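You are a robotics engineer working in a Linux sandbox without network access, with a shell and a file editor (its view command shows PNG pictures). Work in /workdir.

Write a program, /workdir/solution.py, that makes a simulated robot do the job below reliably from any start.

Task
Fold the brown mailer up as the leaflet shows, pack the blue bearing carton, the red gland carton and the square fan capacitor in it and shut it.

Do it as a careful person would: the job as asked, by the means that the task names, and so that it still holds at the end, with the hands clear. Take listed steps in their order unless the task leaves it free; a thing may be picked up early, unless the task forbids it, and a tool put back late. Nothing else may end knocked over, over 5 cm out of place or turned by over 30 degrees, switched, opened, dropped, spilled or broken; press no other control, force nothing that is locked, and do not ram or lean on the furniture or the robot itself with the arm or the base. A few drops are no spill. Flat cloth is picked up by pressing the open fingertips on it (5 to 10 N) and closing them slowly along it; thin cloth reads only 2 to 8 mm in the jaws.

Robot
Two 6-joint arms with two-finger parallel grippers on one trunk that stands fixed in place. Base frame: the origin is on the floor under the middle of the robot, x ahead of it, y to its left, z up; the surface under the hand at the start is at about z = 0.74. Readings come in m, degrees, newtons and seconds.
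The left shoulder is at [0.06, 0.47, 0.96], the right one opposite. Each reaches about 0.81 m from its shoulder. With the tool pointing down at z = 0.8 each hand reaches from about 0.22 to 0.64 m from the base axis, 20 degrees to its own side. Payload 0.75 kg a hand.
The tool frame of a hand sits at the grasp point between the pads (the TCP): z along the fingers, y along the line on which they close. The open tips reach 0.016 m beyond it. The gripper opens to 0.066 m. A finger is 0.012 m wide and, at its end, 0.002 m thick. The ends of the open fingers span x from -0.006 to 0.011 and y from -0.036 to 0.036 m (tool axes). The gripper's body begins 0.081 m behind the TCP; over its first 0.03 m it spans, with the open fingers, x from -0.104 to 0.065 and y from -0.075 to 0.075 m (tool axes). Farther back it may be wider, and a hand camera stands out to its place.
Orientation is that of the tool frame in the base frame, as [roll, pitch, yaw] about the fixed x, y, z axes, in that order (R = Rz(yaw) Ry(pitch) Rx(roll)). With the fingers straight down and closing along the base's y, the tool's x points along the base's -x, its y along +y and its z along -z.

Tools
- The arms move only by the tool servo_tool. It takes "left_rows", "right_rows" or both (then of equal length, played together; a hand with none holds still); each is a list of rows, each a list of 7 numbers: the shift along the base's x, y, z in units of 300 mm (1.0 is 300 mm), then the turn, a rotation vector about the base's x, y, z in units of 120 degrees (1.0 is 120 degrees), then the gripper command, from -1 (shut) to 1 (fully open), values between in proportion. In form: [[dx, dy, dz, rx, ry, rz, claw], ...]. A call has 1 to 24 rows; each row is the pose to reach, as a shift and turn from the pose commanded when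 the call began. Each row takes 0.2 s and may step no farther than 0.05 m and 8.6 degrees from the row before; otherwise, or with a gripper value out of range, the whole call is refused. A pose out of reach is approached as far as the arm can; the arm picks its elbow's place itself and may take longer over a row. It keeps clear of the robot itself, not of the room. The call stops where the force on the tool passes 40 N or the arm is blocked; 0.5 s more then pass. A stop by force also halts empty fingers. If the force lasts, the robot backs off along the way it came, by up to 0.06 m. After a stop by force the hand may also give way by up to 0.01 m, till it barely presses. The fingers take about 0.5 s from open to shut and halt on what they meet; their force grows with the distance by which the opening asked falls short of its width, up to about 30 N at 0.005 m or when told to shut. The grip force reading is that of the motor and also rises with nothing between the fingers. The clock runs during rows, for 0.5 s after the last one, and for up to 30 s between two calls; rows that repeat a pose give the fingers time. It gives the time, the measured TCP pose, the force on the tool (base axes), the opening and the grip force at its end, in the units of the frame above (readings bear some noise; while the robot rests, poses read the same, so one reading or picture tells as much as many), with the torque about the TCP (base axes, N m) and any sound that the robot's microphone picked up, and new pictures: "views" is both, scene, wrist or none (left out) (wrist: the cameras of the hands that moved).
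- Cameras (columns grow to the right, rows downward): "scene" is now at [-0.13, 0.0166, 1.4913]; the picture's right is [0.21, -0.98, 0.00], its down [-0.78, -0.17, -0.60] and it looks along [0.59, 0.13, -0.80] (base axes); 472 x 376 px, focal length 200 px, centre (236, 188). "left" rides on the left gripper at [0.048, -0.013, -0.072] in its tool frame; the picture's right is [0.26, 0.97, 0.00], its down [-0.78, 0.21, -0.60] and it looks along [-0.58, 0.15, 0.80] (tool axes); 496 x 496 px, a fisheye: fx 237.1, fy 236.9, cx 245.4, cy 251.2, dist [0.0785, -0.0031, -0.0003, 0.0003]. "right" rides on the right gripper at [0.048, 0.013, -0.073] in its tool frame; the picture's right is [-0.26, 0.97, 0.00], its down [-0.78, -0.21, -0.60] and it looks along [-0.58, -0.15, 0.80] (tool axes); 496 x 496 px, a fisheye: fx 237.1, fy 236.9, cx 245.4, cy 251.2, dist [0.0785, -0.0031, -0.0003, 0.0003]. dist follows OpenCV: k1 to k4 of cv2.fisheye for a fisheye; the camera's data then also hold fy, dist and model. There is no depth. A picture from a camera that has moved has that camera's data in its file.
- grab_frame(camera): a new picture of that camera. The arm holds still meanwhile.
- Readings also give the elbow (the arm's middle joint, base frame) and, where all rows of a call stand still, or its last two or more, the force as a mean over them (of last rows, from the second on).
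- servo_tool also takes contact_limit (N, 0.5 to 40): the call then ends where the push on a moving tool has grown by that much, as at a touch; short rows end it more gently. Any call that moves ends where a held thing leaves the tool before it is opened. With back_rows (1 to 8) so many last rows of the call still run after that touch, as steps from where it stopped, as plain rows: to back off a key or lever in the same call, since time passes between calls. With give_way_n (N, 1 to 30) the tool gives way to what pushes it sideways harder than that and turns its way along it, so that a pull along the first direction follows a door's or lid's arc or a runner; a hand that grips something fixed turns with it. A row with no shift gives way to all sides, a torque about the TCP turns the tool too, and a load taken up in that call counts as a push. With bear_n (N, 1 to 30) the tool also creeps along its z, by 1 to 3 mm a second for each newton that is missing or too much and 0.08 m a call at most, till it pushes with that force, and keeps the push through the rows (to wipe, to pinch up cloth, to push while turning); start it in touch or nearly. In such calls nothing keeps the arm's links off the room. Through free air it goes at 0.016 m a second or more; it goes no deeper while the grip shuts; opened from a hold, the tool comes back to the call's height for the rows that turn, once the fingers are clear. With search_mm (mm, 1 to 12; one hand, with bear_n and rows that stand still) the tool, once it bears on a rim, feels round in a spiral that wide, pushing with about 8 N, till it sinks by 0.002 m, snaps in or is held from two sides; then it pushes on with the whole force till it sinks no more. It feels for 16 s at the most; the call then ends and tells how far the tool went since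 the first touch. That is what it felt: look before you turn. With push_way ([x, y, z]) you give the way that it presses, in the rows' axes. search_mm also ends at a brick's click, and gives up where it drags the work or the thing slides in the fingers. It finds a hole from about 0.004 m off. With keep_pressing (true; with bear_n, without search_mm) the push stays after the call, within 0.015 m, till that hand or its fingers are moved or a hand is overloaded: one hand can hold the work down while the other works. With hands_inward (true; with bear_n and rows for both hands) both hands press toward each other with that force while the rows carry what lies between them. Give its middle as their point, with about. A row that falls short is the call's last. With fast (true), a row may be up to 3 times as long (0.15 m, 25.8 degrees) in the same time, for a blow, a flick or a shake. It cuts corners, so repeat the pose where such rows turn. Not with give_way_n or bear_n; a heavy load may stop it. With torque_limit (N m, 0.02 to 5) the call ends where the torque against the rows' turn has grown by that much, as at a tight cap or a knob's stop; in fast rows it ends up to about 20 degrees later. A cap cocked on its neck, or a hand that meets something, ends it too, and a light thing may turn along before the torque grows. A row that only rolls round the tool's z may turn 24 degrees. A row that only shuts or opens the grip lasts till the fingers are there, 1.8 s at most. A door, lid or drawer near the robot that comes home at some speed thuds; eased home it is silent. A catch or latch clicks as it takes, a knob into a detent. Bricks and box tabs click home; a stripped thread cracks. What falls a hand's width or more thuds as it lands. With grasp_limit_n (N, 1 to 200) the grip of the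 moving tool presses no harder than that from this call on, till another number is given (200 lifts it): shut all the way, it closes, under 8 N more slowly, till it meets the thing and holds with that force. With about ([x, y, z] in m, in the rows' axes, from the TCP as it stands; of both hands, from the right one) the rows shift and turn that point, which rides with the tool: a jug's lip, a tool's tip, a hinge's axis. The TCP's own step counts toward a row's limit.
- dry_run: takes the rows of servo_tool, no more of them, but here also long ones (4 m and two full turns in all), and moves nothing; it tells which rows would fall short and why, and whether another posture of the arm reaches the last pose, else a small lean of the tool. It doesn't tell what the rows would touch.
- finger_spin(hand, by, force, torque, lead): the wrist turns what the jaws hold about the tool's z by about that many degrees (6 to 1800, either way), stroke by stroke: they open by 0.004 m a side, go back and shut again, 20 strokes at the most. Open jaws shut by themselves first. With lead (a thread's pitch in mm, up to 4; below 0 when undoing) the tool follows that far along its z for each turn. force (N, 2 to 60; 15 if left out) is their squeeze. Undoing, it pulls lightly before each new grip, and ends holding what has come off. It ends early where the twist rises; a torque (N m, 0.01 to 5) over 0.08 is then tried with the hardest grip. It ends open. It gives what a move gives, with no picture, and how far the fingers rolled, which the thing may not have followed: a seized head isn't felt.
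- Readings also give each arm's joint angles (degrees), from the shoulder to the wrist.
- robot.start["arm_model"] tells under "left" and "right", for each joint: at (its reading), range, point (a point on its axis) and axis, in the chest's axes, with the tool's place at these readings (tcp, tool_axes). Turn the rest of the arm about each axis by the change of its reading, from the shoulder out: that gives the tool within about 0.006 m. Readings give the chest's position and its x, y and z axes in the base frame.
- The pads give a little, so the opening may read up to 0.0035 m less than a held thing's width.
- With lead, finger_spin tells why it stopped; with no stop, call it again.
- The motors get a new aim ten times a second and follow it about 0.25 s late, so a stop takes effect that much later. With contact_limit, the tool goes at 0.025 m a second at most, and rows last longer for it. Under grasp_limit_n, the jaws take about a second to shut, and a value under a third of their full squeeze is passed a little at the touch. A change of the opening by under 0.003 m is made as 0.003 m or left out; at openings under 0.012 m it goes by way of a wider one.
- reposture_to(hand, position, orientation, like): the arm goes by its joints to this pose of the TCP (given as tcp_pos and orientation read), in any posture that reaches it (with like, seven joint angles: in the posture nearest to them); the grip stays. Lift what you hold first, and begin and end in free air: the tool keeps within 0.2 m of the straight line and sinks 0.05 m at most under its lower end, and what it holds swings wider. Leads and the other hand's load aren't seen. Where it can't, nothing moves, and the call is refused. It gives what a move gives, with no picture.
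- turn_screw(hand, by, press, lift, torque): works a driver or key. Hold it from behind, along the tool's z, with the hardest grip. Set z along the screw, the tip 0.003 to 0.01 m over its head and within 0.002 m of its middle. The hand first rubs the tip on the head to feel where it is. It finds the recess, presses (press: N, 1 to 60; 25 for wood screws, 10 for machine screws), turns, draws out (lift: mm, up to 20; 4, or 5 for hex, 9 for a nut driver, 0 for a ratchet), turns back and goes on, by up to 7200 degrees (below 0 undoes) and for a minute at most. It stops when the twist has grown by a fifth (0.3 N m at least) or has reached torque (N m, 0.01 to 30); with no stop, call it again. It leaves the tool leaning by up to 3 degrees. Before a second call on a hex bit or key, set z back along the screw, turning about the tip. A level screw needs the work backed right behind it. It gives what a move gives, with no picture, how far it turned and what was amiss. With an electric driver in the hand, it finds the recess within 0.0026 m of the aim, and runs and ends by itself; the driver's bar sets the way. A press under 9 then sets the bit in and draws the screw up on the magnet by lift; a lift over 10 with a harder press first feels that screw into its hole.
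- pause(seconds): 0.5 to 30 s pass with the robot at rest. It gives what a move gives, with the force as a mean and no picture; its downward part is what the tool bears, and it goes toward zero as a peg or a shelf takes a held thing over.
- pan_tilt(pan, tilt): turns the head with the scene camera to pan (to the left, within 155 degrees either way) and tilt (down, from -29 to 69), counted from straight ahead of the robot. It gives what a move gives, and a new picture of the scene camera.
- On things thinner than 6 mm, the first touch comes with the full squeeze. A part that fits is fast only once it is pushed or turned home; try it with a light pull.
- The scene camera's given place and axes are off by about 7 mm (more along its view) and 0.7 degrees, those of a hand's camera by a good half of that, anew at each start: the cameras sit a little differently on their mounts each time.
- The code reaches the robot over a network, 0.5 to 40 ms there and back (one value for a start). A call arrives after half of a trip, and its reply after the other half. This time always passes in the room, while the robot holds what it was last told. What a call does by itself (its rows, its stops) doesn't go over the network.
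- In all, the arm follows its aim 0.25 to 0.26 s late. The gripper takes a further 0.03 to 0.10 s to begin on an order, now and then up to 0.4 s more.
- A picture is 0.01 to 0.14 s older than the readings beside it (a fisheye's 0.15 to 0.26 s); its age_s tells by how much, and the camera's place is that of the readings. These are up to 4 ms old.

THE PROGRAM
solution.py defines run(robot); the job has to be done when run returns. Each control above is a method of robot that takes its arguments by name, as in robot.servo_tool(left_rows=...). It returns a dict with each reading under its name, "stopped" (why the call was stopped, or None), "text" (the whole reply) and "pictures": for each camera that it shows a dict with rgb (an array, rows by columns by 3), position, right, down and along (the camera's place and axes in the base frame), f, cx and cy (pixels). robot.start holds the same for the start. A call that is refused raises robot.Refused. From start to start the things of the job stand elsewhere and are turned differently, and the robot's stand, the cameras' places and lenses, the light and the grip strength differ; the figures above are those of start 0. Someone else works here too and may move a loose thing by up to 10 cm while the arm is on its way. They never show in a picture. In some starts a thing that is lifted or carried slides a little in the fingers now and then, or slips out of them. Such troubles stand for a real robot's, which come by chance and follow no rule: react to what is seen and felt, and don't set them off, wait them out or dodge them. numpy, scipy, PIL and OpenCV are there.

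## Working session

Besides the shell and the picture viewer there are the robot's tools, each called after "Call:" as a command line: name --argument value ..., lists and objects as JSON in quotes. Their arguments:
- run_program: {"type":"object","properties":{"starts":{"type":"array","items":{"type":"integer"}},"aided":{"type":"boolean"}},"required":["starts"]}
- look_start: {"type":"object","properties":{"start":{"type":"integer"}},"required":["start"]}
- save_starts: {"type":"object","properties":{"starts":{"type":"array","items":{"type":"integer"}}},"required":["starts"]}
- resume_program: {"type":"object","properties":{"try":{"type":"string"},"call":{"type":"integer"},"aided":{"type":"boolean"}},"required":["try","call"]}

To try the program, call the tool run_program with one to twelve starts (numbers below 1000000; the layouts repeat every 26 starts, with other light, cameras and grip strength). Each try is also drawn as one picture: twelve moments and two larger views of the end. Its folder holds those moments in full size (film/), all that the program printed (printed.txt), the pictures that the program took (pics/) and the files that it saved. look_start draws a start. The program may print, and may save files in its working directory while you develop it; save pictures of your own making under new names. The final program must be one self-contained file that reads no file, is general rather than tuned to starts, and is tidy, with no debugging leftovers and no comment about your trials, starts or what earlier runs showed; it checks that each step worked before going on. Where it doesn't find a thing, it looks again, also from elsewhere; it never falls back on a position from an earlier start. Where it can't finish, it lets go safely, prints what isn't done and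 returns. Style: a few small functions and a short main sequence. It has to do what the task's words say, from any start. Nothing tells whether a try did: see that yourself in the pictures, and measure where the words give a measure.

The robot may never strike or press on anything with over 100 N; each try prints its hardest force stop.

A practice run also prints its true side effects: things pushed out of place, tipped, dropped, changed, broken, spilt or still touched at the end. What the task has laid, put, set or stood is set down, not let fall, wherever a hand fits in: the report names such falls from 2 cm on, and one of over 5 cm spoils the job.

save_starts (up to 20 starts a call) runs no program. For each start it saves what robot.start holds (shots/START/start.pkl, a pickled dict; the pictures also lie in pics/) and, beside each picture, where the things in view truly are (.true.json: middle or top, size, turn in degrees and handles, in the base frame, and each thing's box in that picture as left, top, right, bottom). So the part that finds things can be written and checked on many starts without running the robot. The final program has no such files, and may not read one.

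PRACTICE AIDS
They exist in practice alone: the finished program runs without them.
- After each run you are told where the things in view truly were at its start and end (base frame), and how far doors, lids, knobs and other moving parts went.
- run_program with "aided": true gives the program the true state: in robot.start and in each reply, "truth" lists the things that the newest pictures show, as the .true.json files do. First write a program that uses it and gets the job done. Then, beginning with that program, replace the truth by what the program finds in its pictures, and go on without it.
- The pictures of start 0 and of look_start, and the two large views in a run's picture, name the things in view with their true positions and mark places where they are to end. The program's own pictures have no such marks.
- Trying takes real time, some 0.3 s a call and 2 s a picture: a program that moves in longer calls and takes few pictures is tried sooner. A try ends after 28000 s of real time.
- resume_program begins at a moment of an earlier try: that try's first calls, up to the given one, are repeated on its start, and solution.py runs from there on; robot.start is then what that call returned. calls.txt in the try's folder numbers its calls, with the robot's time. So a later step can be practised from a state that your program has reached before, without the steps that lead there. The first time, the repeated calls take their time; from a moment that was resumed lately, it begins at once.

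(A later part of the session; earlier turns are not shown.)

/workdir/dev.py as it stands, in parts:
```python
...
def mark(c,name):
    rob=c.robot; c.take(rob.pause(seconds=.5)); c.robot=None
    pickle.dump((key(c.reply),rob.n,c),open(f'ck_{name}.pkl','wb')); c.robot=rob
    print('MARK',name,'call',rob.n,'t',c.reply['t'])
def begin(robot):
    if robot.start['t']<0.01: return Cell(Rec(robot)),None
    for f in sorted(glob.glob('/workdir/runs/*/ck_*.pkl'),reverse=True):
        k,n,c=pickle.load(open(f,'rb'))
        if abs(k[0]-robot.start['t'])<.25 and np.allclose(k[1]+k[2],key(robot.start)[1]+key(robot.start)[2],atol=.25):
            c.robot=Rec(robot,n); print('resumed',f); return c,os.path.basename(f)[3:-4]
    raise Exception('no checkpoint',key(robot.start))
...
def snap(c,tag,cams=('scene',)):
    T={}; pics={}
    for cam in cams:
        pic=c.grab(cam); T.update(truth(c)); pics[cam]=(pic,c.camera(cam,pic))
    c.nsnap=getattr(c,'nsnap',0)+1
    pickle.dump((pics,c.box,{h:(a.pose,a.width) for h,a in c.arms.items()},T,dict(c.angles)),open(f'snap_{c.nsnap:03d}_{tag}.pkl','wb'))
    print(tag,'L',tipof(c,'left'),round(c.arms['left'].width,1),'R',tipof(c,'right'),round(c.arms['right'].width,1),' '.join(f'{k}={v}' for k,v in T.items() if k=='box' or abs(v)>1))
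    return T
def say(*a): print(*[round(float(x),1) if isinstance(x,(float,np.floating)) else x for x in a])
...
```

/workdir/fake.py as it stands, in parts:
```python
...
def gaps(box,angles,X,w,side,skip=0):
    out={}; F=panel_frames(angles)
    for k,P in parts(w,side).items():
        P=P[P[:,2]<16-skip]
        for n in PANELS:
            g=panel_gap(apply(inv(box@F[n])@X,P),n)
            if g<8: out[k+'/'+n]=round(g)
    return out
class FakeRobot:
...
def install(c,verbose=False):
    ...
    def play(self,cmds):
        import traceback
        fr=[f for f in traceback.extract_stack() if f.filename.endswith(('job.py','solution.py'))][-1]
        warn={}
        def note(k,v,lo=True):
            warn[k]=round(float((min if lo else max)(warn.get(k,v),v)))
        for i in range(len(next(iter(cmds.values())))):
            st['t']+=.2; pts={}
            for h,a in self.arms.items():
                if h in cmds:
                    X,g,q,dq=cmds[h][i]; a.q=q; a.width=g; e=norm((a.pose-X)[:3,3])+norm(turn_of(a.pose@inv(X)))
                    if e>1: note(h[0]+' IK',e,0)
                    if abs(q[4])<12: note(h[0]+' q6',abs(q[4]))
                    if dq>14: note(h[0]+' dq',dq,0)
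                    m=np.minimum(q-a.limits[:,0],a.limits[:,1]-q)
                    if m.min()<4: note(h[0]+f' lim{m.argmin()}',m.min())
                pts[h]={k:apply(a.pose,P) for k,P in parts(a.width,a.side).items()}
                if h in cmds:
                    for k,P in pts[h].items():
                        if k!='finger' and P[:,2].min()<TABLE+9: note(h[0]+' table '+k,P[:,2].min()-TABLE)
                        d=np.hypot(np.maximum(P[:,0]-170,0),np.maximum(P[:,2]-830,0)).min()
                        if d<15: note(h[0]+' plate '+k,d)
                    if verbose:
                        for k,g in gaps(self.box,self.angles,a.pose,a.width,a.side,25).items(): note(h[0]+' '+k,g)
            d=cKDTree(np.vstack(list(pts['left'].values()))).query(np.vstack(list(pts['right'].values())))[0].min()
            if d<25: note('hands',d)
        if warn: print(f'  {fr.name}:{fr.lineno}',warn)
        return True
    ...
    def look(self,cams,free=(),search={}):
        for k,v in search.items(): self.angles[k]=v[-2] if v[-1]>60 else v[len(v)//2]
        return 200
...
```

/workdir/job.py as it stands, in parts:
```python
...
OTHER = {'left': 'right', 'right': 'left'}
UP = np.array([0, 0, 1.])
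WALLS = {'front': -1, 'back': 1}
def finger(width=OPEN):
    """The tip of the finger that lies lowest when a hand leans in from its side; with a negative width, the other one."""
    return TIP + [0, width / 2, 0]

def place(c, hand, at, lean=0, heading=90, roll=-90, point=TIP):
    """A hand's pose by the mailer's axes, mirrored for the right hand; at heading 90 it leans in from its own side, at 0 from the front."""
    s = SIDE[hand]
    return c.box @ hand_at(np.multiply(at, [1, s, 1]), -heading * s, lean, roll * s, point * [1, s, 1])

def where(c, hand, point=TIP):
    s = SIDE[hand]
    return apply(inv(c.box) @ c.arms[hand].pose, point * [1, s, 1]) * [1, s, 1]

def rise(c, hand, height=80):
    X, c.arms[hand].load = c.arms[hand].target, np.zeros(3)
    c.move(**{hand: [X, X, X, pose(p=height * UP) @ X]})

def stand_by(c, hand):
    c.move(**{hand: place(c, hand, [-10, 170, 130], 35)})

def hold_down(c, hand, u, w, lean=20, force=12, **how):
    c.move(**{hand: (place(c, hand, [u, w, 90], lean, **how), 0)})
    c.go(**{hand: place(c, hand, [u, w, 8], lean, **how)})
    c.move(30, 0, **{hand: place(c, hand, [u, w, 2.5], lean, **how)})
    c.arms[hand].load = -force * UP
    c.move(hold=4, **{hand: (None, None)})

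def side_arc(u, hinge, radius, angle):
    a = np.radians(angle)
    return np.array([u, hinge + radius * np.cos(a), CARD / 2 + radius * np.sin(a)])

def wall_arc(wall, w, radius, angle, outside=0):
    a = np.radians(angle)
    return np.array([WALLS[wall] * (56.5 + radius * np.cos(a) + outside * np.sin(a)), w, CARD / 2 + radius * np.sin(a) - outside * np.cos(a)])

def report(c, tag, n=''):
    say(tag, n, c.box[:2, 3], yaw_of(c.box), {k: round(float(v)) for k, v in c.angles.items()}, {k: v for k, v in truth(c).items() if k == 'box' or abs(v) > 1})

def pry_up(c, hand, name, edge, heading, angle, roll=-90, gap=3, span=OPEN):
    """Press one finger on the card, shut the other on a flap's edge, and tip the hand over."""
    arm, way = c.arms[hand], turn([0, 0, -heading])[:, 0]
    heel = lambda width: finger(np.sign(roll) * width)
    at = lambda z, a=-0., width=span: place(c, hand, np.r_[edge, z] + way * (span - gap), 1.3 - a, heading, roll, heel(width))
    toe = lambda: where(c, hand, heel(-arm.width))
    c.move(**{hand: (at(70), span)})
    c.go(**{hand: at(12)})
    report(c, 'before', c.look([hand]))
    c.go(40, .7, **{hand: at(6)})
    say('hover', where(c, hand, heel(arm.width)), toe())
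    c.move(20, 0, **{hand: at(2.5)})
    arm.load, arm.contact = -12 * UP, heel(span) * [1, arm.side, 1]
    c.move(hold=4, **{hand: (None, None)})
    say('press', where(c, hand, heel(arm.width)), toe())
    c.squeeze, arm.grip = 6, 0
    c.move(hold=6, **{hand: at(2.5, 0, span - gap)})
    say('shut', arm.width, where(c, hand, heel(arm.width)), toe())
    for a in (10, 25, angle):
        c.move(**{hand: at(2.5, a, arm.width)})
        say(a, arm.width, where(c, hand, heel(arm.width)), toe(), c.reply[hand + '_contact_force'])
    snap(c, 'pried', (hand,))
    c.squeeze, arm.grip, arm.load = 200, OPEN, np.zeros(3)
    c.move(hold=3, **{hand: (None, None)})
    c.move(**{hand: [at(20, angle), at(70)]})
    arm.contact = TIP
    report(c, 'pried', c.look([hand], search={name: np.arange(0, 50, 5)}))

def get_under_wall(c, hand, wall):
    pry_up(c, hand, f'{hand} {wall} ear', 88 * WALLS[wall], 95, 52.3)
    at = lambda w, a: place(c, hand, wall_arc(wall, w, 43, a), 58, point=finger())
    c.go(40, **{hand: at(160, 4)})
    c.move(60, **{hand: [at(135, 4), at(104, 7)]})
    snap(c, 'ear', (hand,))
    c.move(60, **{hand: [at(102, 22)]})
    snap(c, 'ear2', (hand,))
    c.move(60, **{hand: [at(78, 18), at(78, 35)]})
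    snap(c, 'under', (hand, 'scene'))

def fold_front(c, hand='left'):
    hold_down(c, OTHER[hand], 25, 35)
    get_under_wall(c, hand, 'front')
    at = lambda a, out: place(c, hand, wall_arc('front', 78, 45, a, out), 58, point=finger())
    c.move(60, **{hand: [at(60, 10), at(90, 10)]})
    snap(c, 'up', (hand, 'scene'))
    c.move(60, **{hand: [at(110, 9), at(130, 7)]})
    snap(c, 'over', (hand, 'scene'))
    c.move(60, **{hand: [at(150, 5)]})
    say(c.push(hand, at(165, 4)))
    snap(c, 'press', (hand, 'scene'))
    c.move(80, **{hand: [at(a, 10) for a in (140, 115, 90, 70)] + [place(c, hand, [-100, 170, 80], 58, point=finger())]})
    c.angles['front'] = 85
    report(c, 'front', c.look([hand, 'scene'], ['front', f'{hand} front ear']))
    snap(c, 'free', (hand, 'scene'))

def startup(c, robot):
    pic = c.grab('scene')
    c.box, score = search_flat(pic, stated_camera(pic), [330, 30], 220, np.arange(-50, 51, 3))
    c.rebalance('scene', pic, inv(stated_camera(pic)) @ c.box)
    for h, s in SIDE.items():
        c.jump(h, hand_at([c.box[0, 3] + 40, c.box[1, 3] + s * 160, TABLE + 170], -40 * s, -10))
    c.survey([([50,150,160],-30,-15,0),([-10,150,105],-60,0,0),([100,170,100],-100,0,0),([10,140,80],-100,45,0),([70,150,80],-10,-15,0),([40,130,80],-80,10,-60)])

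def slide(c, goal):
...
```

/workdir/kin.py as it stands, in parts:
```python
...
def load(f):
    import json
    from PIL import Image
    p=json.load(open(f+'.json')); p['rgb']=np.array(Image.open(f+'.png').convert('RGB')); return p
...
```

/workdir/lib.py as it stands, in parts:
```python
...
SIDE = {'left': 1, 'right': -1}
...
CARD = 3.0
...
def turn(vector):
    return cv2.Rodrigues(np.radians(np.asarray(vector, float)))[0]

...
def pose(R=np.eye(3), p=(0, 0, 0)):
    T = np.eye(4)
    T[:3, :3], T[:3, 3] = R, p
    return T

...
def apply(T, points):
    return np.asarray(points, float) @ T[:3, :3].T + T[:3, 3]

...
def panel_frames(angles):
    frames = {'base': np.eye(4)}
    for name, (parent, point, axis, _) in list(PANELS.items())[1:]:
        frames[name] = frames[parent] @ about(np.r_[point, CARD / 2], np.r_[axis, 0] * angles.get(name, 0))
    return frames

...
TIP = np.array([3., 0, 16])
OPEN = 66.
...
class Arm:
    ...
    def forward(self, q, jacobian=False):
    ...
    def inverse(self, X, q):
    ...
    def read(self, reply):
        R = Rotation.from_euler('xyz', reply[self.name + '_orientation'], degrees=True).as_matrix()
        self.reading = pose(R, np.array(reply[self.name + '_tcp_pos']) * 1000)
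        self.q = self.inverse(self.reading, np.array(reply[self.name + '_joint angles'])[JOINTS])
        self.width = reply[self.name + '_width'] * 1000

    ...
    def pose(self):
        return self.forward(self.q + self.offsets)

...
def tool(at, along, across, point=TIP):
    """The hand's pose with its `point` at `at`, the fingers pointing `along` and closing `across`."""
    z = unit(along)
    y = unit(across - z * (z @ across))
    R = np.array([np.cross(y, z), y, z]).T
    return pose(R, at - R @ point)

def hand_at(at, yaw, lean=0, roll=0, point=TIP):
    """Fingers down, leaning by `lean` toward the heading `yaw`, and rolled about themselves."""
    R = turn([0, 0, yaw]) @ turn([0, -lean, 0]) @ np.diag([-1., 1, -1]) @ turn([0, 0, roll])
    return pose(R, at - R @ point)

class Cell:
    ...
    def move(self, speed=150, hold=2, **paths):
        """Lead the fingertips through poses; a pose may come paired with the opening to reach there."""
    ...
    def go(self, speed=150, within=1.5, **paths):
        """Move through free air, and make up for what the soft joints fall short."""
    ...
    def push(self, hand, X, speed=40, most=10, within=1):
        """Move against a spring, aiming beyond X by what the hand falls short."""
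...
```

Call:
resume_program --try "018_start12" --call 38 --aided true

```text
start 12: the program ran to its end; ended at 156 s after 75 calls; force stops 1, the hardest at 40 N; side effects: none; picture: runs/019_start12/film.png
truly, at the start (base frame, m): brown mailer middle [0.346, -0.017, 0.741], turned -84.0 degrees; blue bearing carton middle [0.673, 0.179, 0.748], turned -92.0 degrees; brown mailer inside top [0.35, -0.017, 0.743], turned -84.0 degrees; red gland carton middle [0.477, 0.211, 0.749], turned 100.0 degrees; square fan capacitor middle [0.595, -0.32, 0.748], turned 16.0 degrees; brown mailer right outer wall middle [0.358, -0.146, 0.741], turned to -0.0 degrees (shut 90.0, open 0.0); brown mailer right front ear middle [0.271, -0.145, 0.741], turned to -0.0 degrees (shut 90.0, open 0.0); brown mailer right wall top middle [0.362, -0.181, 0.741], turned to 0.0 degrees (shut 90.0, open 0.0); brown mailer right inner wall middle [0.365, -0.215, 0.741], turned to 0.0 degrees (shut 90.0, open 0.0); brown mailer right back ear middle [0.443, -0.128, 0.741], turned to 0.0 degrees (shut 90.0, open 0.0); brown mailer front wall middle [0.258, -0.026, 0.741], turned to -0.0 degrees (shut 90.0, open 0.0); brown mailer back wall middle [0.433, -0.009, 0.741], turned to -0.0 degrees (shut 90.0, open 0.0); brown mailer left outer wall middle [0.333, 0.112, 0.741], turned to -0.0 degrees (shut 90.0, open 0.0); brown mailer left wall top middle [0.33, 0.147, 0.741], turned to 0.0 degrees (shut 90.0, open 0.0); brown mailer left inner wall middle [0.326, 0.181, 0.741], turned to 0.0 degrees (shut 90.0, open 0.0); brown mailer right lid wing middle [0.53, -0.11, 0.741], turned to 0.0 degrees (shut 90.0, open 0.0)
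truly, at the end (base frame, m): brown mailer middle [0.372, -0.014, 0.742], turned -89.0 degrees; blue bearing carton middle [0.673, 0.179, 0.748], turned -92.0 degrees; brown mailer inside top [0.376, -0.014, 0.743], turned -89.0 degrees; red gland carton middle [0.477, 0.211, 0.749], turned 100.0 degrees; square fan capacitor middle [0.595, -0.32, 0.748], turned 16.0 degrees; brown mailer left inner wall middle [0.368, 0.185, 0.746], turned to 8.8 degrees (shut 90.0, open 0.0); brown mailer right wall top middle [0.375, -0.179, 0.742], turned to 0.1 degrees (shut 90.0, open 0.0); brown mailer left wall top middle [0.369, 0.151, 0.742], turned to 0.1 degrees (shut 90.0, open 0.0); brown mailer right inner wall middle [0.376, -0.213, 0.742], turned to -0.0 degrees (shut 90.0, open 0.0); brown mailer right outer wall middle [0.375, -0.144, 0.742], turned to 0.0 degrees (shut 90.0, open 0.0); brown mailer left outer wall middle [0.37, 0.116, 0.742], turned to 0.0 degrees (shut 90.0, open 0.0); brown mailer right front ear middle [0.288, -0.135, 0.748], turned to 16.0 degrees (shut 90.0, open 0.0); brown mailer left front ear middle [0.283, 0.104, 0.742], turned to 1.1 degrees (shut 90.0, open 0.0); brown mailer left back ear middle [0.457, 0.107, 0.742], turned to 0.8 degrees (shut 90.0, open 0.0); brown mailer right back ear middle [0.461, -0.132, 0.742], turned to 0.8 degrees (shut 90.0, open 0.0); brown mailer left lid wing middle [0.545, 0.099, 0.742], turned to 0.7 degrees (shut 90.0, open 0.0)
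truly, parts that move: brown mailer right outer wall turns from 90 (shut) to 0 (open) degrees: -0 at the start, -0 to 0.2 on the way, 0 at the end; brown mailer right front ear turns from 90 (shut) to 0 (open) degrees: -0 at the start, -0 to 42.1 on the way, 16 at the end; brown mailer right wall top turns from 90 (shut) to 0 (open) degrees: 0 at the start, -0.1 to 0.2 on the way, 0.1 at the end; brown mailer right inner wall turns from 90 (shut) to 0 (open) degrees: 0 at the start, -0.2 to 0 on the way, -0 at the end; brown mailer right back ear turns from 90 (shut) to 0 (open) degrees: 0 at the start, -0.1 to 0.8 on the way, 0.8 at the end; brown mailer front wall turns from 90 (shut) to 0 (open) degrees: -0 at the start, -0 to 0.4 on the way, 0 at the end; brown mailer back wall turns from 90 (shut) to 0 (open) degrees: -0 at the start, -0.2 to 0.1 on the way, -0.2 at the end; brown mailer left outer wall turns from 90 (shut) to 0 (open) degrees: -0 at the start, -0.2 to 0.6 on the way, 0 at the end
ried L [-65.6  84.3   3.3] 0.0 R [  -9.4 -170.4  137.2] 0.0 box=([0.372, -0.008, 0.742], 1.0, 0)
   !! 66.0 ['stopped in row 3 (left hand): the force on the tool passed its limit at 40 N (the readings are from after the stop); the commanded pose is now the measured one']
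pried 136 [390.3 -16.5] 1.0 {'front': 2} {'box': ([0.385, -0.015, 0.742], 1.0, 0)}
before 247 [389.7 -16.7] 1.1 {'front': 2} {'box': ([0.385, -0.015, 0.742], 1.0, 0)}
hover [ 53.9 108.2   6. ] [120.  108.5   4.5]
press [ 53.3 108.4   2.5] [119.4 108.3   1.3]
shut 52.2 [ 61.2 108.6   2.8] [113.4 108.5   2.3]
10 34.3 [ 62.9 108.7   2.9] [ 96.8 108.7   8.2] [8.5, 6.1, 1.1]
25 4.9 [ 64.7 110.3   3.9] [ 69.2 110.4   5.8] [8.0, 7.3, -2.8]
50 0.0 [ 59.6 112.8   3.3] [ 59.6 112.8   3.3] [7.5, 3.5, 10.6]
pried L [ -3.7 164.5 143.1] 65.8 R [  59.6 -112.8    3.3] 0.0 box=([0.381, -0.015, 0.742], 0.0, 0)
pried 252 [377.1 -16.8] 1.0 {'front': 2, 'back': 0} {'box': ([0.372, -0.015, 0.742], 1.0, 0)}
before 83 [375.9 -15.7] 0.3 {'front': 2, 'back': 0} {'box': ([0.372, -0.015, 0.742], 1.0, 0), 'LfrontE': 1.2}
hover [  1.2 165.8   6.7] [  0.3 231.6   4.9]
press [  2.3 165.3   2.9] [  1.6 231.3   0.9]
shut 63.3 [  2.  166.3   2.9] [  1.3 229.5   1.5]
10 62.3 [  1.9 166.7   3.3] [  1.4 228.3  12.7] [-4.8, 5.5, 15.0]
25 61.6 [  1.9 166.4   3.8] [  1.4 223.2  27.8] [-8.5, 14.9, 19.1]
35 61.2 [  1.9 166.4   4. ] [  1.3 217.7  37.3] [-9.7, 17.1, 20.6]
pried L [  1.6 192.1  20.7] 61.2 R [  -4.6 -169.9  136.9] 65.8 box=([0.372, -0.015, 0.742], 1.0, 0) Linner=30.1 Ltop=6.1 LfrontE=1.2
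pried 167 [377.7 -17.4] 0.8 {'front': 2, 'back': 0, 'left inner': 9} {'box': ([0.372, -0.016, 0.742], 1.0, 0), 'Linner': 8.8, 'LfrontE': 1.2}
before 202 [378.  -18.2] 0.5 {'front': 2, 'back': 0, 'left inner': 9} {'box': ([0.372, -0.016, 0.742], 1.0, 0), 'Linner': 8.8, 'LfrontE': 1.2}
hover [-83.1  84.1   6.2] [-83.  149.8   5. ]
press [-83.2  84.4   2.2] [-82.8 149.8   0.8]
shut 62.6 [-83.2  84.8   2.2] [-82.8 147.4   0.9]
10 62.3 [-83.2  84.8   2.3] [-82.8 146.3  11.7] [-7.5, -12.2, 17.5]
25 60.5 [-83.6  84.5   2.7] [-83.2 140.   26.8] [-6.6, -15.4, 20.2]
35 59.2 [-83.5  84.6   2.9] [-83.1 134.1  35.4] [-6.4, -17.2, 20.5]
pried L [ -9.4 174.1 129.8] 66.1 R [ -83.3 -109.3   19.2] 59.2 box=([0.372, -0.016, 0.742], 1.0, 0) RfrontE=42.1 Linner=8.8 LfrontE=1.1
pried 238 [378.1 -16.1] 0.7 {'front': 2, 'back': 0, 'left inner': 9, 'right front ear': 16} {'box': ([0.372, -0.014, 0.742], 1.0, 0), 'RfrontE': 16.0, 'Linner': 8.8, 'LfrontE': 1.1}
```

```bash
cd /workdir && head -12 runs/019_start12/printed.txt | cut -c1-220
```

```text
resumed /workdir/runs/018_start12/ck_slid.pkl
before 105 [386.  -11.5] 0.4 {} {'box': ([0.381, -0.011, 0.742], 1.0, 0)}
hover [-55.3  80.    5.8] [-121.4   79.9    4.2]
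press [-55.4  79.1   2.9] [-121.5   78.9    1.3]
shut 63.3 [-56.   79.    3.1] [-119.3   78.7    1.9]
10 52.8 [-59.2  79.7   3.5] [-111.4   79.6   11.5] [-2.5, 6.9, 12.7]
25 24.1 [-66.9  82.1   3.4] [-89.1  82.3  12.9] [-10.5, 8.5, 8.8]
40 0.0 [-65.6  84.3   3.3] [-65.6  84.3   3.3] [-14.7, 10.8, 11.5]
pried L [-65.6  84.3   3.3] 0.0 R [  -9.4 -170.4  137.2] 0.0 box=([0.372, -0.008, 0.742], 1.0, 0)
   !! 66.0 ['stopped in row 3 (left hand): the force on the tool passed its limit at 40 N (the readings are from after the stop); the commanded pose is now the measured one']
pried 136 [390.3 -16.5] 1.0 {'front': 2} {'box': ([0.385, -0.015, 0.742], 1.0, 0)}
before 247 [389.7 -16.7] 1.1 {'front': 2} {'box': ([0.385, -0.015, 0.742], 1.0, 0)}
```

```bash
cd /workdir
python3 - <<'E'
s=open('job.py').read()
a=s.index('def pry_up'); b=s.index('def get_under_wall')
s=s[:a]+'''def pry_up(c, hand, name, u, edge, angle=35, gap=3):
    """Press one finger on the card, shut the other on a flap's edge, and tip the hand over."""
    arm = c.arms[hand]
    at = lambda z, a=0, width=OPEN: place(c, hand, [u, edge + gap - OPEN, z], 1.8 - a, point=finger(-width))
    toe = lambda: where(c, hand, finger(arm.width))
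    c.move(**{hand: (at(70), OPEN)})
    for force in (14, 16, 18, 18):
        c.go(**{hand: (at(12), OPEN)})
        report(c, 'before', c.look([hand]))
        c.go(40, .7, **{hand: at(6)})
        c.move(20, 0, **{hand: at(2.5)})
        arm.load, arm.contact = -force * UP, finger(-OPEN * arm.side)
        c.move(hold=5, **{hand: (None, None)})
        say('press', where(c, hand, finger(-arm.width)), toe())
        c.squeeze, arm.grip = 4, 0
        c.move(hold=6, **{hand: at(2.5, 0, OPEN - gap)})
        say('shut', arm.width, where(c, hand, finger(-arm.width)), toe())
        for a in (3, 12, angle):
            if arm.width > 55:
                c.move(**{hand: at(2.5, a, arm.width)})
                say(a, arm.width, where(c, hand, finger(-arm.width)), toe(), c.reply[hand + '_contact_force'])
        lifted = arm.width > 55
        c.squeeze, arm.grip, arm.load = 200, OPEN if lifted else arm.width, np.zeros(3)
        c.move(hold=5, **{hand: (None, None)})
        c.move(**{hand: [pose(p=20 * UP) @ arm.target, (at(70), OPEN)]})
        arm.contact = TIP
        if lifted:
            c.angles[name] = .45 * angle
            return
    raise Exception(name)

'''+s[b:]
s=s.replace("""    pry_up(c, hand, f'{hand} {wall} ear', 88 * WALLS[wall], 95, 52.3)
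""","""    pry_up(c, hand, f'{hand} {wall} ear', 85 * WALLS[wall], 147.3)
    c.move(**{hand: place(c, hand, wall_arc(wall, 175, 43, 0) + 50 * UP, 58, point=finger())})
    hold_down(c, OTHER[hand], 25 * WALLS[wall] * WALLS[wall], 35, force=15)
""")
s=s.replace("""    c.go(40, **{hand: at(160, 4)})
""","""    c.go(**{hand: at(160, 10)})
    report(c, 'pried', c.look([hand], [f'{hand} {wall} ear']))
    c.go(40, **{hand: at(150, 4)})
""")
s=s.replace("""    hold_down(c, OTHER[hand], 25, 35)
    get_under""","""    get_under""")
open('job.py','w').write(s)
s=open('fake.py').read()
s=s.replace("a.q=q; a.width=g;","a.q=q; a.width=(g if self.squeeze>10 or g>0 else 62);")
open('fake.py','w').write(s)
E
cat > solution.py <<'E'
import sys; sys.path.insert(0,'/workdir')
from job import *
def run(robot):
    c,at=begin(robot)
    fold_front(c)
    stand_by(c,'left'); rise(c,'right'); stand_by(c,'right')
    mark(c,'front')
E
python3 fake.py slid
```

```text
  get_under_wall:77 {'l dq': 17}
MARK front 21
```

Call:
resume_program --try "018_start12" --call 38 --aided true

```text
start 12: the program ran to its end; ended at 106 s after 53 calls; force stops 0; side effects: none; picture: runs/020_start12/film.png
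truly, at the start (base frame, m): brown mailer middle [0.346, -0.017, 0.741], turned -84.0 degrees; blue bearing carton middle [0.673, 0.179, 0.748], turned -92.0 degrees; brown mailer inside top [0.35, -0.017, 0.743], turned -84.0 degrees; red gland carton middle [0.477, 0.211, 0.749], turned 100.0 degrees; square fan capacitor middle [0.595, -0.32, 0.748], turned 16.0 degrees; brown mailer right outer wall middle [0.358, -0.146, 0.741], turned to -0.0 degrees (shut 90.0, open 0.0); brown mailer right front ear middle [0.271, -0.145, 0.741], turned to -0.0 degrees (shut 90.0, open 0.0); brown mailer right wall top middle [0.362, -0.181, 0.741], turned to 0.0 degrees (shut 90.0, open 0.0); brown mailer right inner wall middle [0.365, -0.215, 0.741], turned to 0.0 degrees (shut 90.0, open 0.0); brown mailer right back ear middle [0.443, -0.128, 0.741], turned to 0.0 degrees (shut 90.0, open 0.0); brown mailer front wall middle [0.258, -0.026, 0.741], turned to -0.0 degrees (shut 90.0, open 0.0); brown mailer back wall middle [0.433, -0.009, 0.741], turned to -0.0 degrees (shut 90.0, open 0.0); brown mailer left outer wall middle [0.333, 0.112, 0.741], turned to -0.0 degrees (shut 90.0, open 0.0); brown mailer left wall top middle [0.33, 0.147, 0.741], turned to 0.0 degrees (shut 90.0, open 0.0); brown mailer left inner wall middle [0.326, 0.181, 0.741], turned to 0.0 degrees (shut 90.0, open 0.0); brown mailer right lid wing middle [0.53, -0.11, 0.741], turned to 0.0 degrees (shut 90.0, open 0.0)
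truly, at the end (base frame, m): brown mailer middle [0.381, -0.015, 0.741], turned -89.0 degrees; blue bearing carton middle [0.673, 0.179, 0.748], turned -92.0 degrees; brown mailer inside top [0.385, -0.015, 0.743], turned -89.0 degrees; red gland carton middle [0.477, 0.211, 0.749], turned 100.0 degrees; brown mailer left inner wall middle [0.376, 0.184, 0.742], turned to -0.0 degrees (shut 90.0, open 0.0); brown mailer left wall top middle [0.377, 0.15, 0.742], turned to 0.2 degrees (shut 90.0, open 0.0); brown mailer right wall top middle [0.385, -0.18, 0.742], turned to 0.1 degrees (shut 90.0, open 0.0); brown mailer right inner wall middle [0.386, -0.214, 0.742], turned to -0.0 degrees (shut 90.0, open 0.0); brown mailer left outer wall middle [0.378, 0.115, 0.742], turned to 0.1 degrees (shut 90.0, open 0.0); brown mailer right outer wall middle [0.384, -0.145, 0.742], turned to 0.1 degrees (shut 90.0, open 0.0); brown mailer left front ear middle [0.292, 0.093, 0.761], turned to 51.6 degrees (shut 90.0, open 0.0); brown mailer left back ear middle [0.465, 0.107, 0.742], turned to 0.0 degrees (shut 90.0, open 0.0); brown mailer right front ear middle [0.298, -0.137, 0.742], turned to 0.0 degrees (shut 90.0, open 0.0); brown mailer right back ear middle [0.471, -0.133, 0.742], turned to 0.0 degrees (shut 90.0, open 0.0); brown mailer left lid wing middle [0.553, 0.099, 0.742], turned to 0.0 degrees (shut 90.0, open 0.0); brown mailer right lid wing middle [0.559, -0.121, 0.742], turned to 0.0 degrees (shut 90.0, open 0.0)
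truly, parts that move: brown mailer right outer wall turns from 90 (shut) to 0 (open) degrees: -0 at the start, -0 to 0.1 on the way, 0.1 at the end; brown mailer right front ear turns from 90 (shut) to 0 (open) degrees: -0 at the start, -0 to -0 on the way, 0 at the end; brown mailer right wall top turns from 90 (shut) to 0 (open) degrees: 0 at the start, 0 to 0.2 on the way, 0.1 at the end; brown mailer right inner wall turns from 90 (shut) to 0 (open) degrees: 0 at the start, 0 to 0 on the way, -0 at the end; brown mailer right back ear turns from 90 (shut) to 0 (open) degrees: 0 at the start, 0 to 0 on the way, 0 at the end; brown mailer front wall turns from 90 (shut) to 0 (open) degrees: -0 at the start, -0 to 6.9 on the way, 0 at the end; brown mailer back wall turns from 90 (shut) to 0 (open) degrees: -0 at the start, -0.1 to -0 on the way, 0 at the end; brown mailer left outer wall turns from 90 (shut) to 0 (open) degrees: -0 at the start, -0 to 0.2 on the way, 0.1 at the end
resumed /workdir/runs/018_start12/ck_slid.pkl
before 192 [386.6 -11.8] 0.5 {} {'box': ([0.381, -0.011, 0.742], 1.0, 0)}
press [-83.4  81.6   3. ] [-82.7 147.7   0.7]
shut 64.4 [-83.5  82.1   3. ] [-82.8 146.5   1. ]
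3 64.4 [-83.2  82.2   3.2] [-82.5 146.6   4. ] [-3.9, 6.4, 15.7]
12 63.7 [-83.5  82.2   3.2] [-83.1 144.9  14.1] [-4.9, 9.9, 16.3]
35 55.6 [-83.6  86.2   4.1] [-83.6 133.1  34.1] [-3.7, 15.0, 20.9]
pried 317 [388.7 -15. ] 1.1 {'left front ear': 20} {'box': ([0.382, -0.014, 0.741], 1.0, 0), 'LfrontE': 16.3}
ear L [-98.9  88.2  31.9] 65.8 R [ 22.8 -32.8   2.6] 0.0 box=([0.382, -0.014, 0.741], 1.0, 0) LfrontE=25.2
ear2 L [-99.   87.2  39.9] 66.1 R [ 22.9 -32.8   2.6] 0.0 box=([0.382, -0.014, 0.741], 1.0, 0) LfrontE=35.8 front=6.9
under L [-90.6  64.6  50.4] 65.8 R [ 23.1 -33.    2.6] 0.0 box=([0.382, -0.014, 0.741], 1.0, 0) LfrontE=122.6
up L [-64.9  63.7  71.9] 65.8 R [ 23.1 -33.    2.6] 0.0 box=([0.382, -0.014, 0.741], 1.0, 0) LfrontE=108.3
over L [-33.3  63.9  65.3] 65.8 R [ 23.1 -33.    2.6] 0.0 box=([0.382, -0.014, 0.741], 1.0, 0) LfrontE=66.4
[ 0.7 -0.3  0.8]
press L [-14.7  60.8  44.2] 65.8 R [ 23.1 -33.    2.6] 0.0 box=([0.382, -0.014, 0.741], 1.0, 0) LfrontE=66.4
front 447 [388.7 -16.5] 1.1 {'left front ear': 20, 'front': 74} {'box': ([0.382, -0.014, 0.741], 1.0, 0), 'LfrontE': 51.6}
free L [-99.1 155.6 109.8] 65.8 R [ 23.1 -31.5   2.6] 0.0 box=([0.382, -0.014, 0.741], 1.0, 0) LfrontE=51.6
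MARK front call 91 t 106.1
```

```bash
cd /workdir
python3 - <<'E'
s=open('job.py').read()
a=s.index('def get_under_wall'); b=s.index('def startup')
s=s[:a]+'''def ear_grip(c, hand, wall, angle, roll, depth=10, radius=42):
    """The pose that holds an ear near its crease, from the side, when its wall stands at `angle`."""
    s, lean = SIDE[hand], np.radians(45 + angle / 19)
    bend = np.degrees(np.arctan(np.cos(np.radians(angle)) / np.tan(lean)))
    E = panel_frames({wall: angle, f'{hand} {wall} ear': bend})[f'{hand} {wall} ear']
    at = apply(E, [WALLS[wall] * (56.5 + radius), s * (95 + depth), CARD / 2])
    return c.box @ tool(at, np.array([0, -s * np.sin(lean), -np.cos(lean)]), E[:3, 2] * s * np.sign(roll))

def pinch_ear(c, hand, wall, roll):
    ear, u = f'{hand} {wall} ear', 98.5 * WALLS[wall]
    at = lambda r, a, width, z=0: (place(c, hand, side_arc(u - (r > 30) * 6 * WALLS[wall], 95, r, a) + z * UP, 45 + 10 * (a < 20), roll=roll, point=finger(-np.sign(roll) * width)), width)
    c.move(**{hand: at(75, 0, OPEN, 60)})
    hold_down(c, OTHER[hand], 25 - 20 * (wall == 'back'), 35, force=15)
    c.go(**{hand: at(66, 0, OPEN, 8)})
    report(c, 'pried', c.look([hand], [ear]))
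    c.go(40, **{hand: at(58, 0, OPEN, 3)})
    c.move(60, **{hand: [at(41, 6, OPEN), at(41, 35, 40), at(24, 33, 16)]})
    snap(c, 'fork', (hand,))
    c.go(40, **{hand: (ear_grip(c, hand, wall, 0, roll), 9)})
    c.squeeze = 15
    c.move(hold=4, **{hand: (None, 0)})
    snap(c, 'pinch', (hand,))

def fold_wall(c, hand, wall, roll=-90, most=165):
    pry_up(c, hand, f'{hand} {wall} ear', 85 * WALLS[wall], 147.3, 30)
    pinch_ear(c, hand, wall, roll)
    at = lambda a: ear_grip(c, hand, wall, a, roll)
    for a, b in ((0, 45), (45, 90), (90, 130), (130, 155)):
        c.move(**{hand: [at(t) for t in np.linspace(a, b, 6)[1:]]})
        snap(c, str(b), (hand,))
        if b == 90 and wall == 'back':
            rise(c, OTHER[hand]); stand_by(c, OTHER[hand])
            snap(c, 'alone', (hand, 'scene'))
    say(c.push(hand, at(most)))
    snap(c, 'press', (hand, 'scene'))
    c.move(**{hand: [at(t) for t in np.linspace(most, 86, 10)]})
    c.squeeze = 200
    c.move(hold=3, **{hand: (None, 24)})
    c.move(**{hand: c.arms[hand].target @ pose(p=[0, 0, -70])})
    c.angles[wall], c.angles[f'{hand} {wall} ear'] = 86, 0
    report(c, wall, c.look([hand, 'scene'], [wall, f'{hand} {wall} ear']))
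    snap(c, 'free', (hand, 'scene'))

'''+s[b:]
s=s.replace("""        for a in (3, 12, angle):
            if arm.width > 55:
                c.move(**{hand: at(2.5, a, arm.width)})
                say(a, arm.width, where(c, hand, finger(-arm.width)), toe(), c.reply[hand + '_contact_force'])
""","""        for a in (3, 12, angle):
            if arm.width > 55:
                c.move(**{hand: at(2.5, a, arm.width)})
        say('tipped', arm.width, where(c, hand, finger(-arm.width)), toe(), c.reply[hand + '_contact_force'])
""")
s=s.replace("lifted = arm.width > 55","lifted = arm.width > 50")
open('job.py','w').write(s)
E
for w in "'left','front',-90" "'left','front',90" "'right','front',-90" "'right','back',-90" "'right','back',90" "'left','back',-90"; do cat > solution.py <<E
import sys; sys.path.insert(0,'/workdir')
from job import *
def run(robot):
    c,at=begin(robot)
    fold_wall(c,$w)
E
echo $w; python3 fake.py slid; done
```

```text
'left','front',-90
  pinch_ear:86 {'l dq': 17}
  fold_wall:103 {'l table rail': 9}
  fold_wall:108 {'l table rail': 3}
  fold_wall:110 {'l table rail': 3}
'left','front',90
  pinch_ear:86 {'l dq': 21, 'l IK': 275, 'l lim3': 1}
  pinch_ear:88 {'l IK': 250, 'l lim3': 1}
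  pinch_ear:90 {'l IK': 243, 'l lim3': 1}
  pinch_ear:91 {'l IK': 233, 'l lim3': 1}
  pinch_ear:93 {'l IK': 193, 'l lim3': 1, 'l table rail': 6}
  pinch_ear:95 {'l lim3': 1, 'l table rail': 6}
  fold_wall:103 {'l IK': 217, 'l lim3': 1, 'l table rail': 6}
  fold_wall:103 {'l IK': 235, 'l lim3': 1, 'l lim5': -3}
  fold_wall:103 {'l IK': 187, 'l lim5': -3, 'l q6': 4}
  fold_wall:103 {'l IK': 51, 'l q6': 3, 'l lim5': -3, 'l dq': 94}
  fold_wall:108 {'l table rail': 6}
  fold_wall:110 {'l table rail': 6}
'right','front',-90
  pinch_ear:86 {'r dq': 16}
  fold_wall:103 {'r table rail': 9}
  fold_wall:108 {'r table rail': 3}
  fold_wall:110 {'r table rail': 3}
'right','back',-90
  pry_up:63 {'r IK': 96, 'r lim1': 0, 'r dq': 15}
  pry_up:67 {'r lim1': 0}
  pry_up:68 {'r IK': 104, 'r lim1': 0, 'r lim4': 0}
  pinch_ear:86 {'r IK': 283, 'r lim4': 0}
  pinch_ear:88 {'r IK': 339, 'r lim4': 0}
  pinch_ear:90 {'r IK': 341, 'r lim4': 0}
  pinch_ear:91 {'r IK': 332, 'r lim4': 0}
  pinch_ear:93 {'r IK': 313, 'r lim4': 0}
  pinch_ear:95 {'r lim4': 0}
  fold_wall:103 {'r IK': 308, 'r lim4': 0}
  fold_wall:103 {'r IK': 309, 'r lim4': 0}
  fold_wall:103 {'r IK': 335, 'r lim4': 0}
  fold_wall:103 {'r IK': 358, 'r lim4': 0}
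  fold_wall:108 {'r IK': 369, 'r lim4': 0}
  fold_wall:110 {'r IK': 370, 'r lim4': 0}
  fold_wall:112 {'r lim4': 0}
  fold_wall:113 {'r IK': 34, 'r dq': 15, 'r lim4': 0}
'right','back',90
  pry_up:63 {'r IK': 96, 'r lim1': 0, 'r dq': 15}
  pry_up:67 {'r lim1': 0}
  pry_up:68 {'r IK': 104, 'r lim1': 0, 'r lim4': 0}
  pinch_ear:86 {'r IK': 68, 'r dq': 15, 'r lim4': 0, 'r lim1': 0}
  fold_wall:103 {'r table rail': 9}
  fold_wall:108 {'r table rail': 3}
  fold_wall:110 {'r table rail': 3}
'left','back',-90
  pry_up:63 {'l lim1': 0, 'l IK': 149, 'l dq': 21, 'l lim2': 0}
  pry_up:67 {'l lim1': 0}
  pry_up:68 {'l IK': 1, 'l lim1': 0, 'l dq': 19}
  fold_wall:103 {'l IK': 3, 'l lim5': 3}
  fold_wall:103 {'l IK': 33, 'l lim5': 3}
  fold_wall:108 {'l IK': 44, 'l lim5': 3}
  fold_wall:110 {'l IK': 44, 'l lim5': 3}
```

```bash
cd /workdir && python3 - <<'E'
s=open('job.py').read()
s=s.replace("""def place(c, hand, at, lean=0, heading=90, roll=-90, point=TIP):""","""def place(c, hand, at, lean=0, heading=90, roll=-90, point=TIP, tilt=0):""")
s=s.replace("""    return c.box @ hand_at(np.multiply(at, [1, s, 1]), -heading * s, lean, roll * s, point * [1, s, 1])""",
"""    R = hand_at(np.zeros(3), -heading * s, lean, roll * s)[:3, :3] @ turn([0, -tilt, 0])
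    return c.box @ pose(R, np.multiply(at, [1, s, 1]) - R @ (point * [1, s, 1]))""")
s=s.replace("""def pry_up(c, hand, name, u, edge, angle=35, gap=3):""","""def pry_up(c, hand, name, u, edge, angle=35, gap=3, tilt=0):""")
s=s.replace("""    at = lambda z, a=0, width=OPEN: place(c, hand, [u, edge + gap - OPEN, z], 1.8 - a, point=finger(-width))
    toe = lambda: where(c, hand, finger(arm.width))""","""    corner = np.array([5. * (tilt > 0), 0, 0])
    at = lambda z, a=0, width=OPEN: place(c, hand, [u, edge + gap - OPEN, z], 1.8 - a, point=finger(-width) + corner, tilt=tilt)
    toe = lambda: where(c, hand, finger(arm.width) + corner)""")
s=s.replace("finger(-OPEN * arm.side)","finger(-OPEN * arm.side) + corner")
s=s.replace("where(c, hand, finger(-arm.width))","where(c, hand, finger(-arm.width) + corner)")
s=s.replace("85 * WALLS[wall], 147.3, 30)","80 * WALLS[wall], 147.3, 30, tilt=30 * (wall == 'back'))")
s=s.replace("45 + angle / 19","45 + angle / 30")
open('job.py','w').write(s)
E
for w in "'left','front',-90" "'right','back',-90" "'right','back',90" "'left','back',-90"; do cat > solution.py <<E
import sys; sys.path.insert(0,'/workdir')
from job import *
def run(robot):
    c,at=begin(robot)
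    fold_wall(c,$w)
E
echo $w; python3 fake.py slid; done
```

```text
'left','front',-90
  pinch_ear:88 {'l dq': 17}
'right','back',-90
  pinch_ear:88 {'r dq': 16}
  fold_wall:105 {'r IK': 3, 'r lim5': 3}
  fold_wall:105 {'r IK': 31, 'r lim5': 3}
  fold_wall:110 {'r IK': 42, 'r lim5': 3}
  fold_wall:112 {'r IK': 42, 'r lim5': 3}
'right','back',90
  pinch_ear:88 {'r dq': 15, 'r lim3': 0, 'r IK': 378}
  pinch_ear:90 {'r IK': 354, 'r lim3': 0, 'r table rail': 7}
  pinch_ear:92 {'r IK': 349, 'r lim3': 0, 'r table rail': 1}
  pinch_ear:93 {'r IK': 342, 'r lim3': 0, 'r table rail': -5}
  pinch_ear:95 {'r IK': 315, 'r lim3': 0, 'r table rail': -16, 'r table fish': 6}
  pinch_ear:97 {'r lim3': 0, 'r table rail': -16, 'r table fish': 6}
  fold_wall:105 {'r IK': 318, 'r lim3': 0, 'r table rail': -16, 'r table fish': 6}
  fold_wall:105 {'r IK': 318, 'r lim3': 0, 'r table rail': 3, 'r table d405': 0}
  fold_wall:105 {'r IK': 311, 'r lim3': 0, 'r table d405': -6}
  fold_wall:105 {'r IK': 300, 'r lim3': 0, 'r table d405': 0, 'r table rail': 0}
  fold_wall:110 {'r IK': 290, 'r lim3': 0, 'r table rail': -6}
  fold_wall:112 {'r IK': 314, 'r lim3': 0, 'r table rail': -5, 'r table d405': -3}
  fold_wall:114 {'r lim3': 0, 'r table d405': 0}
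  fold_wall:115 {'r lim3': 0}
'left','back',-90
  pinch_ear:88 {'l dq': 15}
  fold_wall:105 {'l lim5': 3}
  fold_wall:105 {'l IK': 29, 'l lim5': 3}
  fold_wall:110 {'l IK': 39, 'l lim5': 3}
  fold_wall:112 {'l IK': 39, 'l lim5': 3}
```

```bash
cd /workdir && python3 - <<'E'
import pickle,glob
from job import *
c=pickle.load(open(glob.glob('runs/018*/ck_slid.pkl')[0],'rb'))[2]
a=c.arms['right']; print(a.q, c.arms['left'].q)
q=a.q
for roll in (-90,-45,0,45,90):
    q=a.inverse(place(c,'right',[98,170,60],50,roll=roll),q); print(roll,q)
for th in (0,45,90,130,165):
    X=ear_grip(c,'right','back',th,90); q=a.inverse(X,q); print(th,q,norm(a.forward(q)-X).round(1), (inv(c.box)@X)[:3,0])
a=c.arms['left']; q=a.q
for th in (0,45,90,130,165):
    X=ear_grip(c,'left','front',th,-90); q=a.inverse(X,q); print(th,q,norm(a.forward(q)-X).round(1), (inv(c.box)@X)[:3,0])
E
```

```text
[ 27.3  12.9 116.   47.4  44.3  -3.9] [ 29.8  14.9 113.6  48.3  44.3   0.5]
-90 [ 16.1  39.5  96.3  68.   52.6 -32.5]
-45 [ 16.3  39.2  96.5  68.   52.5 -77.2]
0 [  16.4   38.8   97.1   68.2   52.3 -122.4]
45 [  16.4   38.6   97.7   68.6   52.1 -168. ]
90 [  16.3   38.7   98.    68.7   52.1 -175. ]
0 [  25.8   47.7   88.6   67.1   43.7 -175. ] 0.8 [ 1. -0.  0.]
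45 [  25.9   42.6   94.1   69.5   44.1 -175. ] 1.6 [0.8 0.4 0.4]
90 [  26.4   39.4  100.5   75.1   43.8 -175. ] 3.0 [0.  0.7 0.7]
130 [ 27.6  38.3 105.6  81.5  42.9   2.2] 0.0 [-0.7  0.4  0.5]
165 [ 28.5  40.1 108.4  88.3  42.8 -35.7] 0.0 [-1.   0.1  0.2]
0 [ 44.6  32.8 125.4 111.6  32.8 -60.8] 0.0 [-1.  0.  0.]
45 [ 41.9  29.4 124.6 104.   33.8 -18.1] 0.0 [-0.8 -0.4  0.4]
90 [ 38.5  30.1 121.6  98.9  36.   39.1] 0.0 [-0.  -0.7  0.7]
130 [ 36.3  33.3 117.6  97.2  38.   87.3] 0.0 [ 0.7 -0.4  0.5]
165 [ 34.8  37.9 114.2  98.3  39.7 115.2] 0.0 [ 1.  -0.1  0.2]
```

```bash
cd /workdir && python3 - <<'E'
s=open('job.py').read()
a=s.index('def ear_grip'); b=s.index('def pinch_ear')
s=s[:a]+'''def ear_grip(c, hand, wall, angle, roll, depth=10, radius=42):
    """The pose that holds an ear near its crease, from the side, when its wall stands at `angle`."""
    s, ear = SIDE[hand], f'{hand} {wall} ear'
    heading = 90 + 25 * (wall == 'back') * min(1, angle / 90)
    along = hand_at(np.zeros(3), -heading * s, 45 + angle / 35 + 10 * np.sin(np.radians(angle)))[:3, 2]
    bend = np.degrees(np.arctan(panel_frames({wall: angle})[wall][:3, 2] @ along / (s * along[1])))
    c.angles.update({wall: angle, ear: bend})
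    E = panel_frames(c.angles)[ear]
    return c.box @ tool(apply(E, [WALLS[wall] * (56.5 + radius), s * (95 + depth), CARD / 2]), along, E[:3, 2] * s * np.sign(roll))

'''+s[b:]
open('job.py','w').write(s)
E
for w in "'left','front',-90" "'right','back',-90"  "'left','back',-90"; do cat > solution.py <<E
import sys; sys.path.insert(0,'/workdir')
from job import *
def run(robot):
    c,at=begin(robot)
    fold_wall(c,$w)
E
echo $w; python3 fake.py slid; done; python3 - <<'E'
import pickle,glob
from job import *
from fake import gaps
c=pickle.load(open(glob.glob('runs/018*/ck_slid.pkl')[0],'rb'))[2]
for hand,wall in (('right','back'),('left','front')):
  a=c.arms[hand]; q=a.q
  for th in (0,20,45,70,90,110,130,150,165):
    X=ear_grip(c,hand,wall,th,-90); q=a.inverse(X,q); print(th,q,round(c.angles[f'{hand} {wall} ear']),{k:v for k,v in gaps(c.box,c.angles,X,3,a.side,10).items() if k!=f'finger/{hand} {wall} ear'})
  c.angles[wall]=86; c.angles[f'{hand} {wall} ear']=0
E
```

```text
'left','front',-90
  pinch_ear:90 {'l dq': 17}
  fold_wall:107 {'l table d405': 4}
  fold_wall:107 {'l table d405': 2}
  fold_wall:107 {'l table rail': 8}
  fold_wall:112 {'l table rail': 6}
  fold_wall:114 {'l table rail': 6, 'l table d405': 2}
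  fold_wall:116 {'l table d405': 4}
'right','back',-90
  pinch_ear:90 {'r dq': 16}
  fold_wall:107 {'r lim5': 3, 'r IK': 12}
  fold_wall:112 {'r IK': 19, 'r lim5': 3}
  fold_wall:114 {'r IK': 19, 'r lim5': 3}
'left','back',-90
  pinch_ear:90 {'l dq': 15}
  fold_wall:107 {'l IK': 9, 'l lim5': 3}
  fold_wall:112 {'l IK': 17, 'l lim5': 3}
  fold_wall:114 {'l IK': 17, 'l lim5': 3}
0 [ 25.4  48.4  86.9  66.2  44.4 -24.6] 45 {}
20 [ 23.9  48.9  85.2  66.7  51.3 -41. ] 38 {}
45 [ 22.5  49.9  83.   66.4  59.6 -67.7] 21 {}
70 [  22.1   51.2   80.4   64.8   66.8 -101.5] -5 {'finger/right wing': 4}
90 [  22.4   52.3   78.2   62.7   71.5 -126.8] -25 {}
110 [  23.    50.4   82.5   63.8   69.9 -148.5] -34 {}
130 [  24.    48.9   86.4   64.2   67.5 -167. ] -40 {}
150 [  25.1   48.    89.4   64.    64.6 -175. ] -43 {}
165 [  25.9   47.8   90.8   63.4   62.2 -175. ] -43 {}
0 [ 44.6  32.8 125.4 111.6  32.8 -60.8] 45 {}
20 [ 42.5  32.2 126.5 113.1  37.2 -48.3] 39 {}
45 [ 39.7  32.3 126.5 113.1  42.1 -26.8] 28 {}
70 [ 37.1  33.3 125.2 111.9  45.6   0.4] 13 {}
90 [ 35.6  34.3 123.5 110.4  47.   24.8] 0 {}
110 [ 34.6  35.3 121.4 108.3  46.9  49.8] -12 {}
130 [ 34.   36.4 118.9 105.7  45.7  74.1] -23 {}
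150 [ 34.   37.6 116.3 102.8  43.6  96.7] -32 {'rail/left inner': 5}
165 [ 34.2  38.6 114.5 100.6  41.6 112.1] -37 {'rail/left inner': 3}
```

```bash
cd /workdir && python3 - <<'E'
s=open('job.py').read()
s=s.replace("""    heading = 90 + 25 * (wall == 'back') * min(1, angle / 90)
    along = hand_at(np.zeros(3), -heading * s, 45 + angle / 35 + 10 * np.sin(np.radians(angle)))[:3, 2]
""","""    along = hand_at(np.zeros(3), -90 * s, 45 + angle / 45 + 12 * (wall == 'back') * np.sin(np.radians(angle)))[:3, 2]
""")
open('job.py','w').write(s)
E
cat > solution.py <<E
import sys; sys.path.insert(0,'/workdir')
from job import *
def run(robot):
    c,at=begin(robot)
    fold_wall(c,'left','front')
    stand_by(c,'left'); rise(c,'right'); stand_by(c,'right')
    mark(c,'front')
E
python3 fake.py slid
```

```text
  pinch_ear:89 {'l dq': 17}
MARK front 31
```

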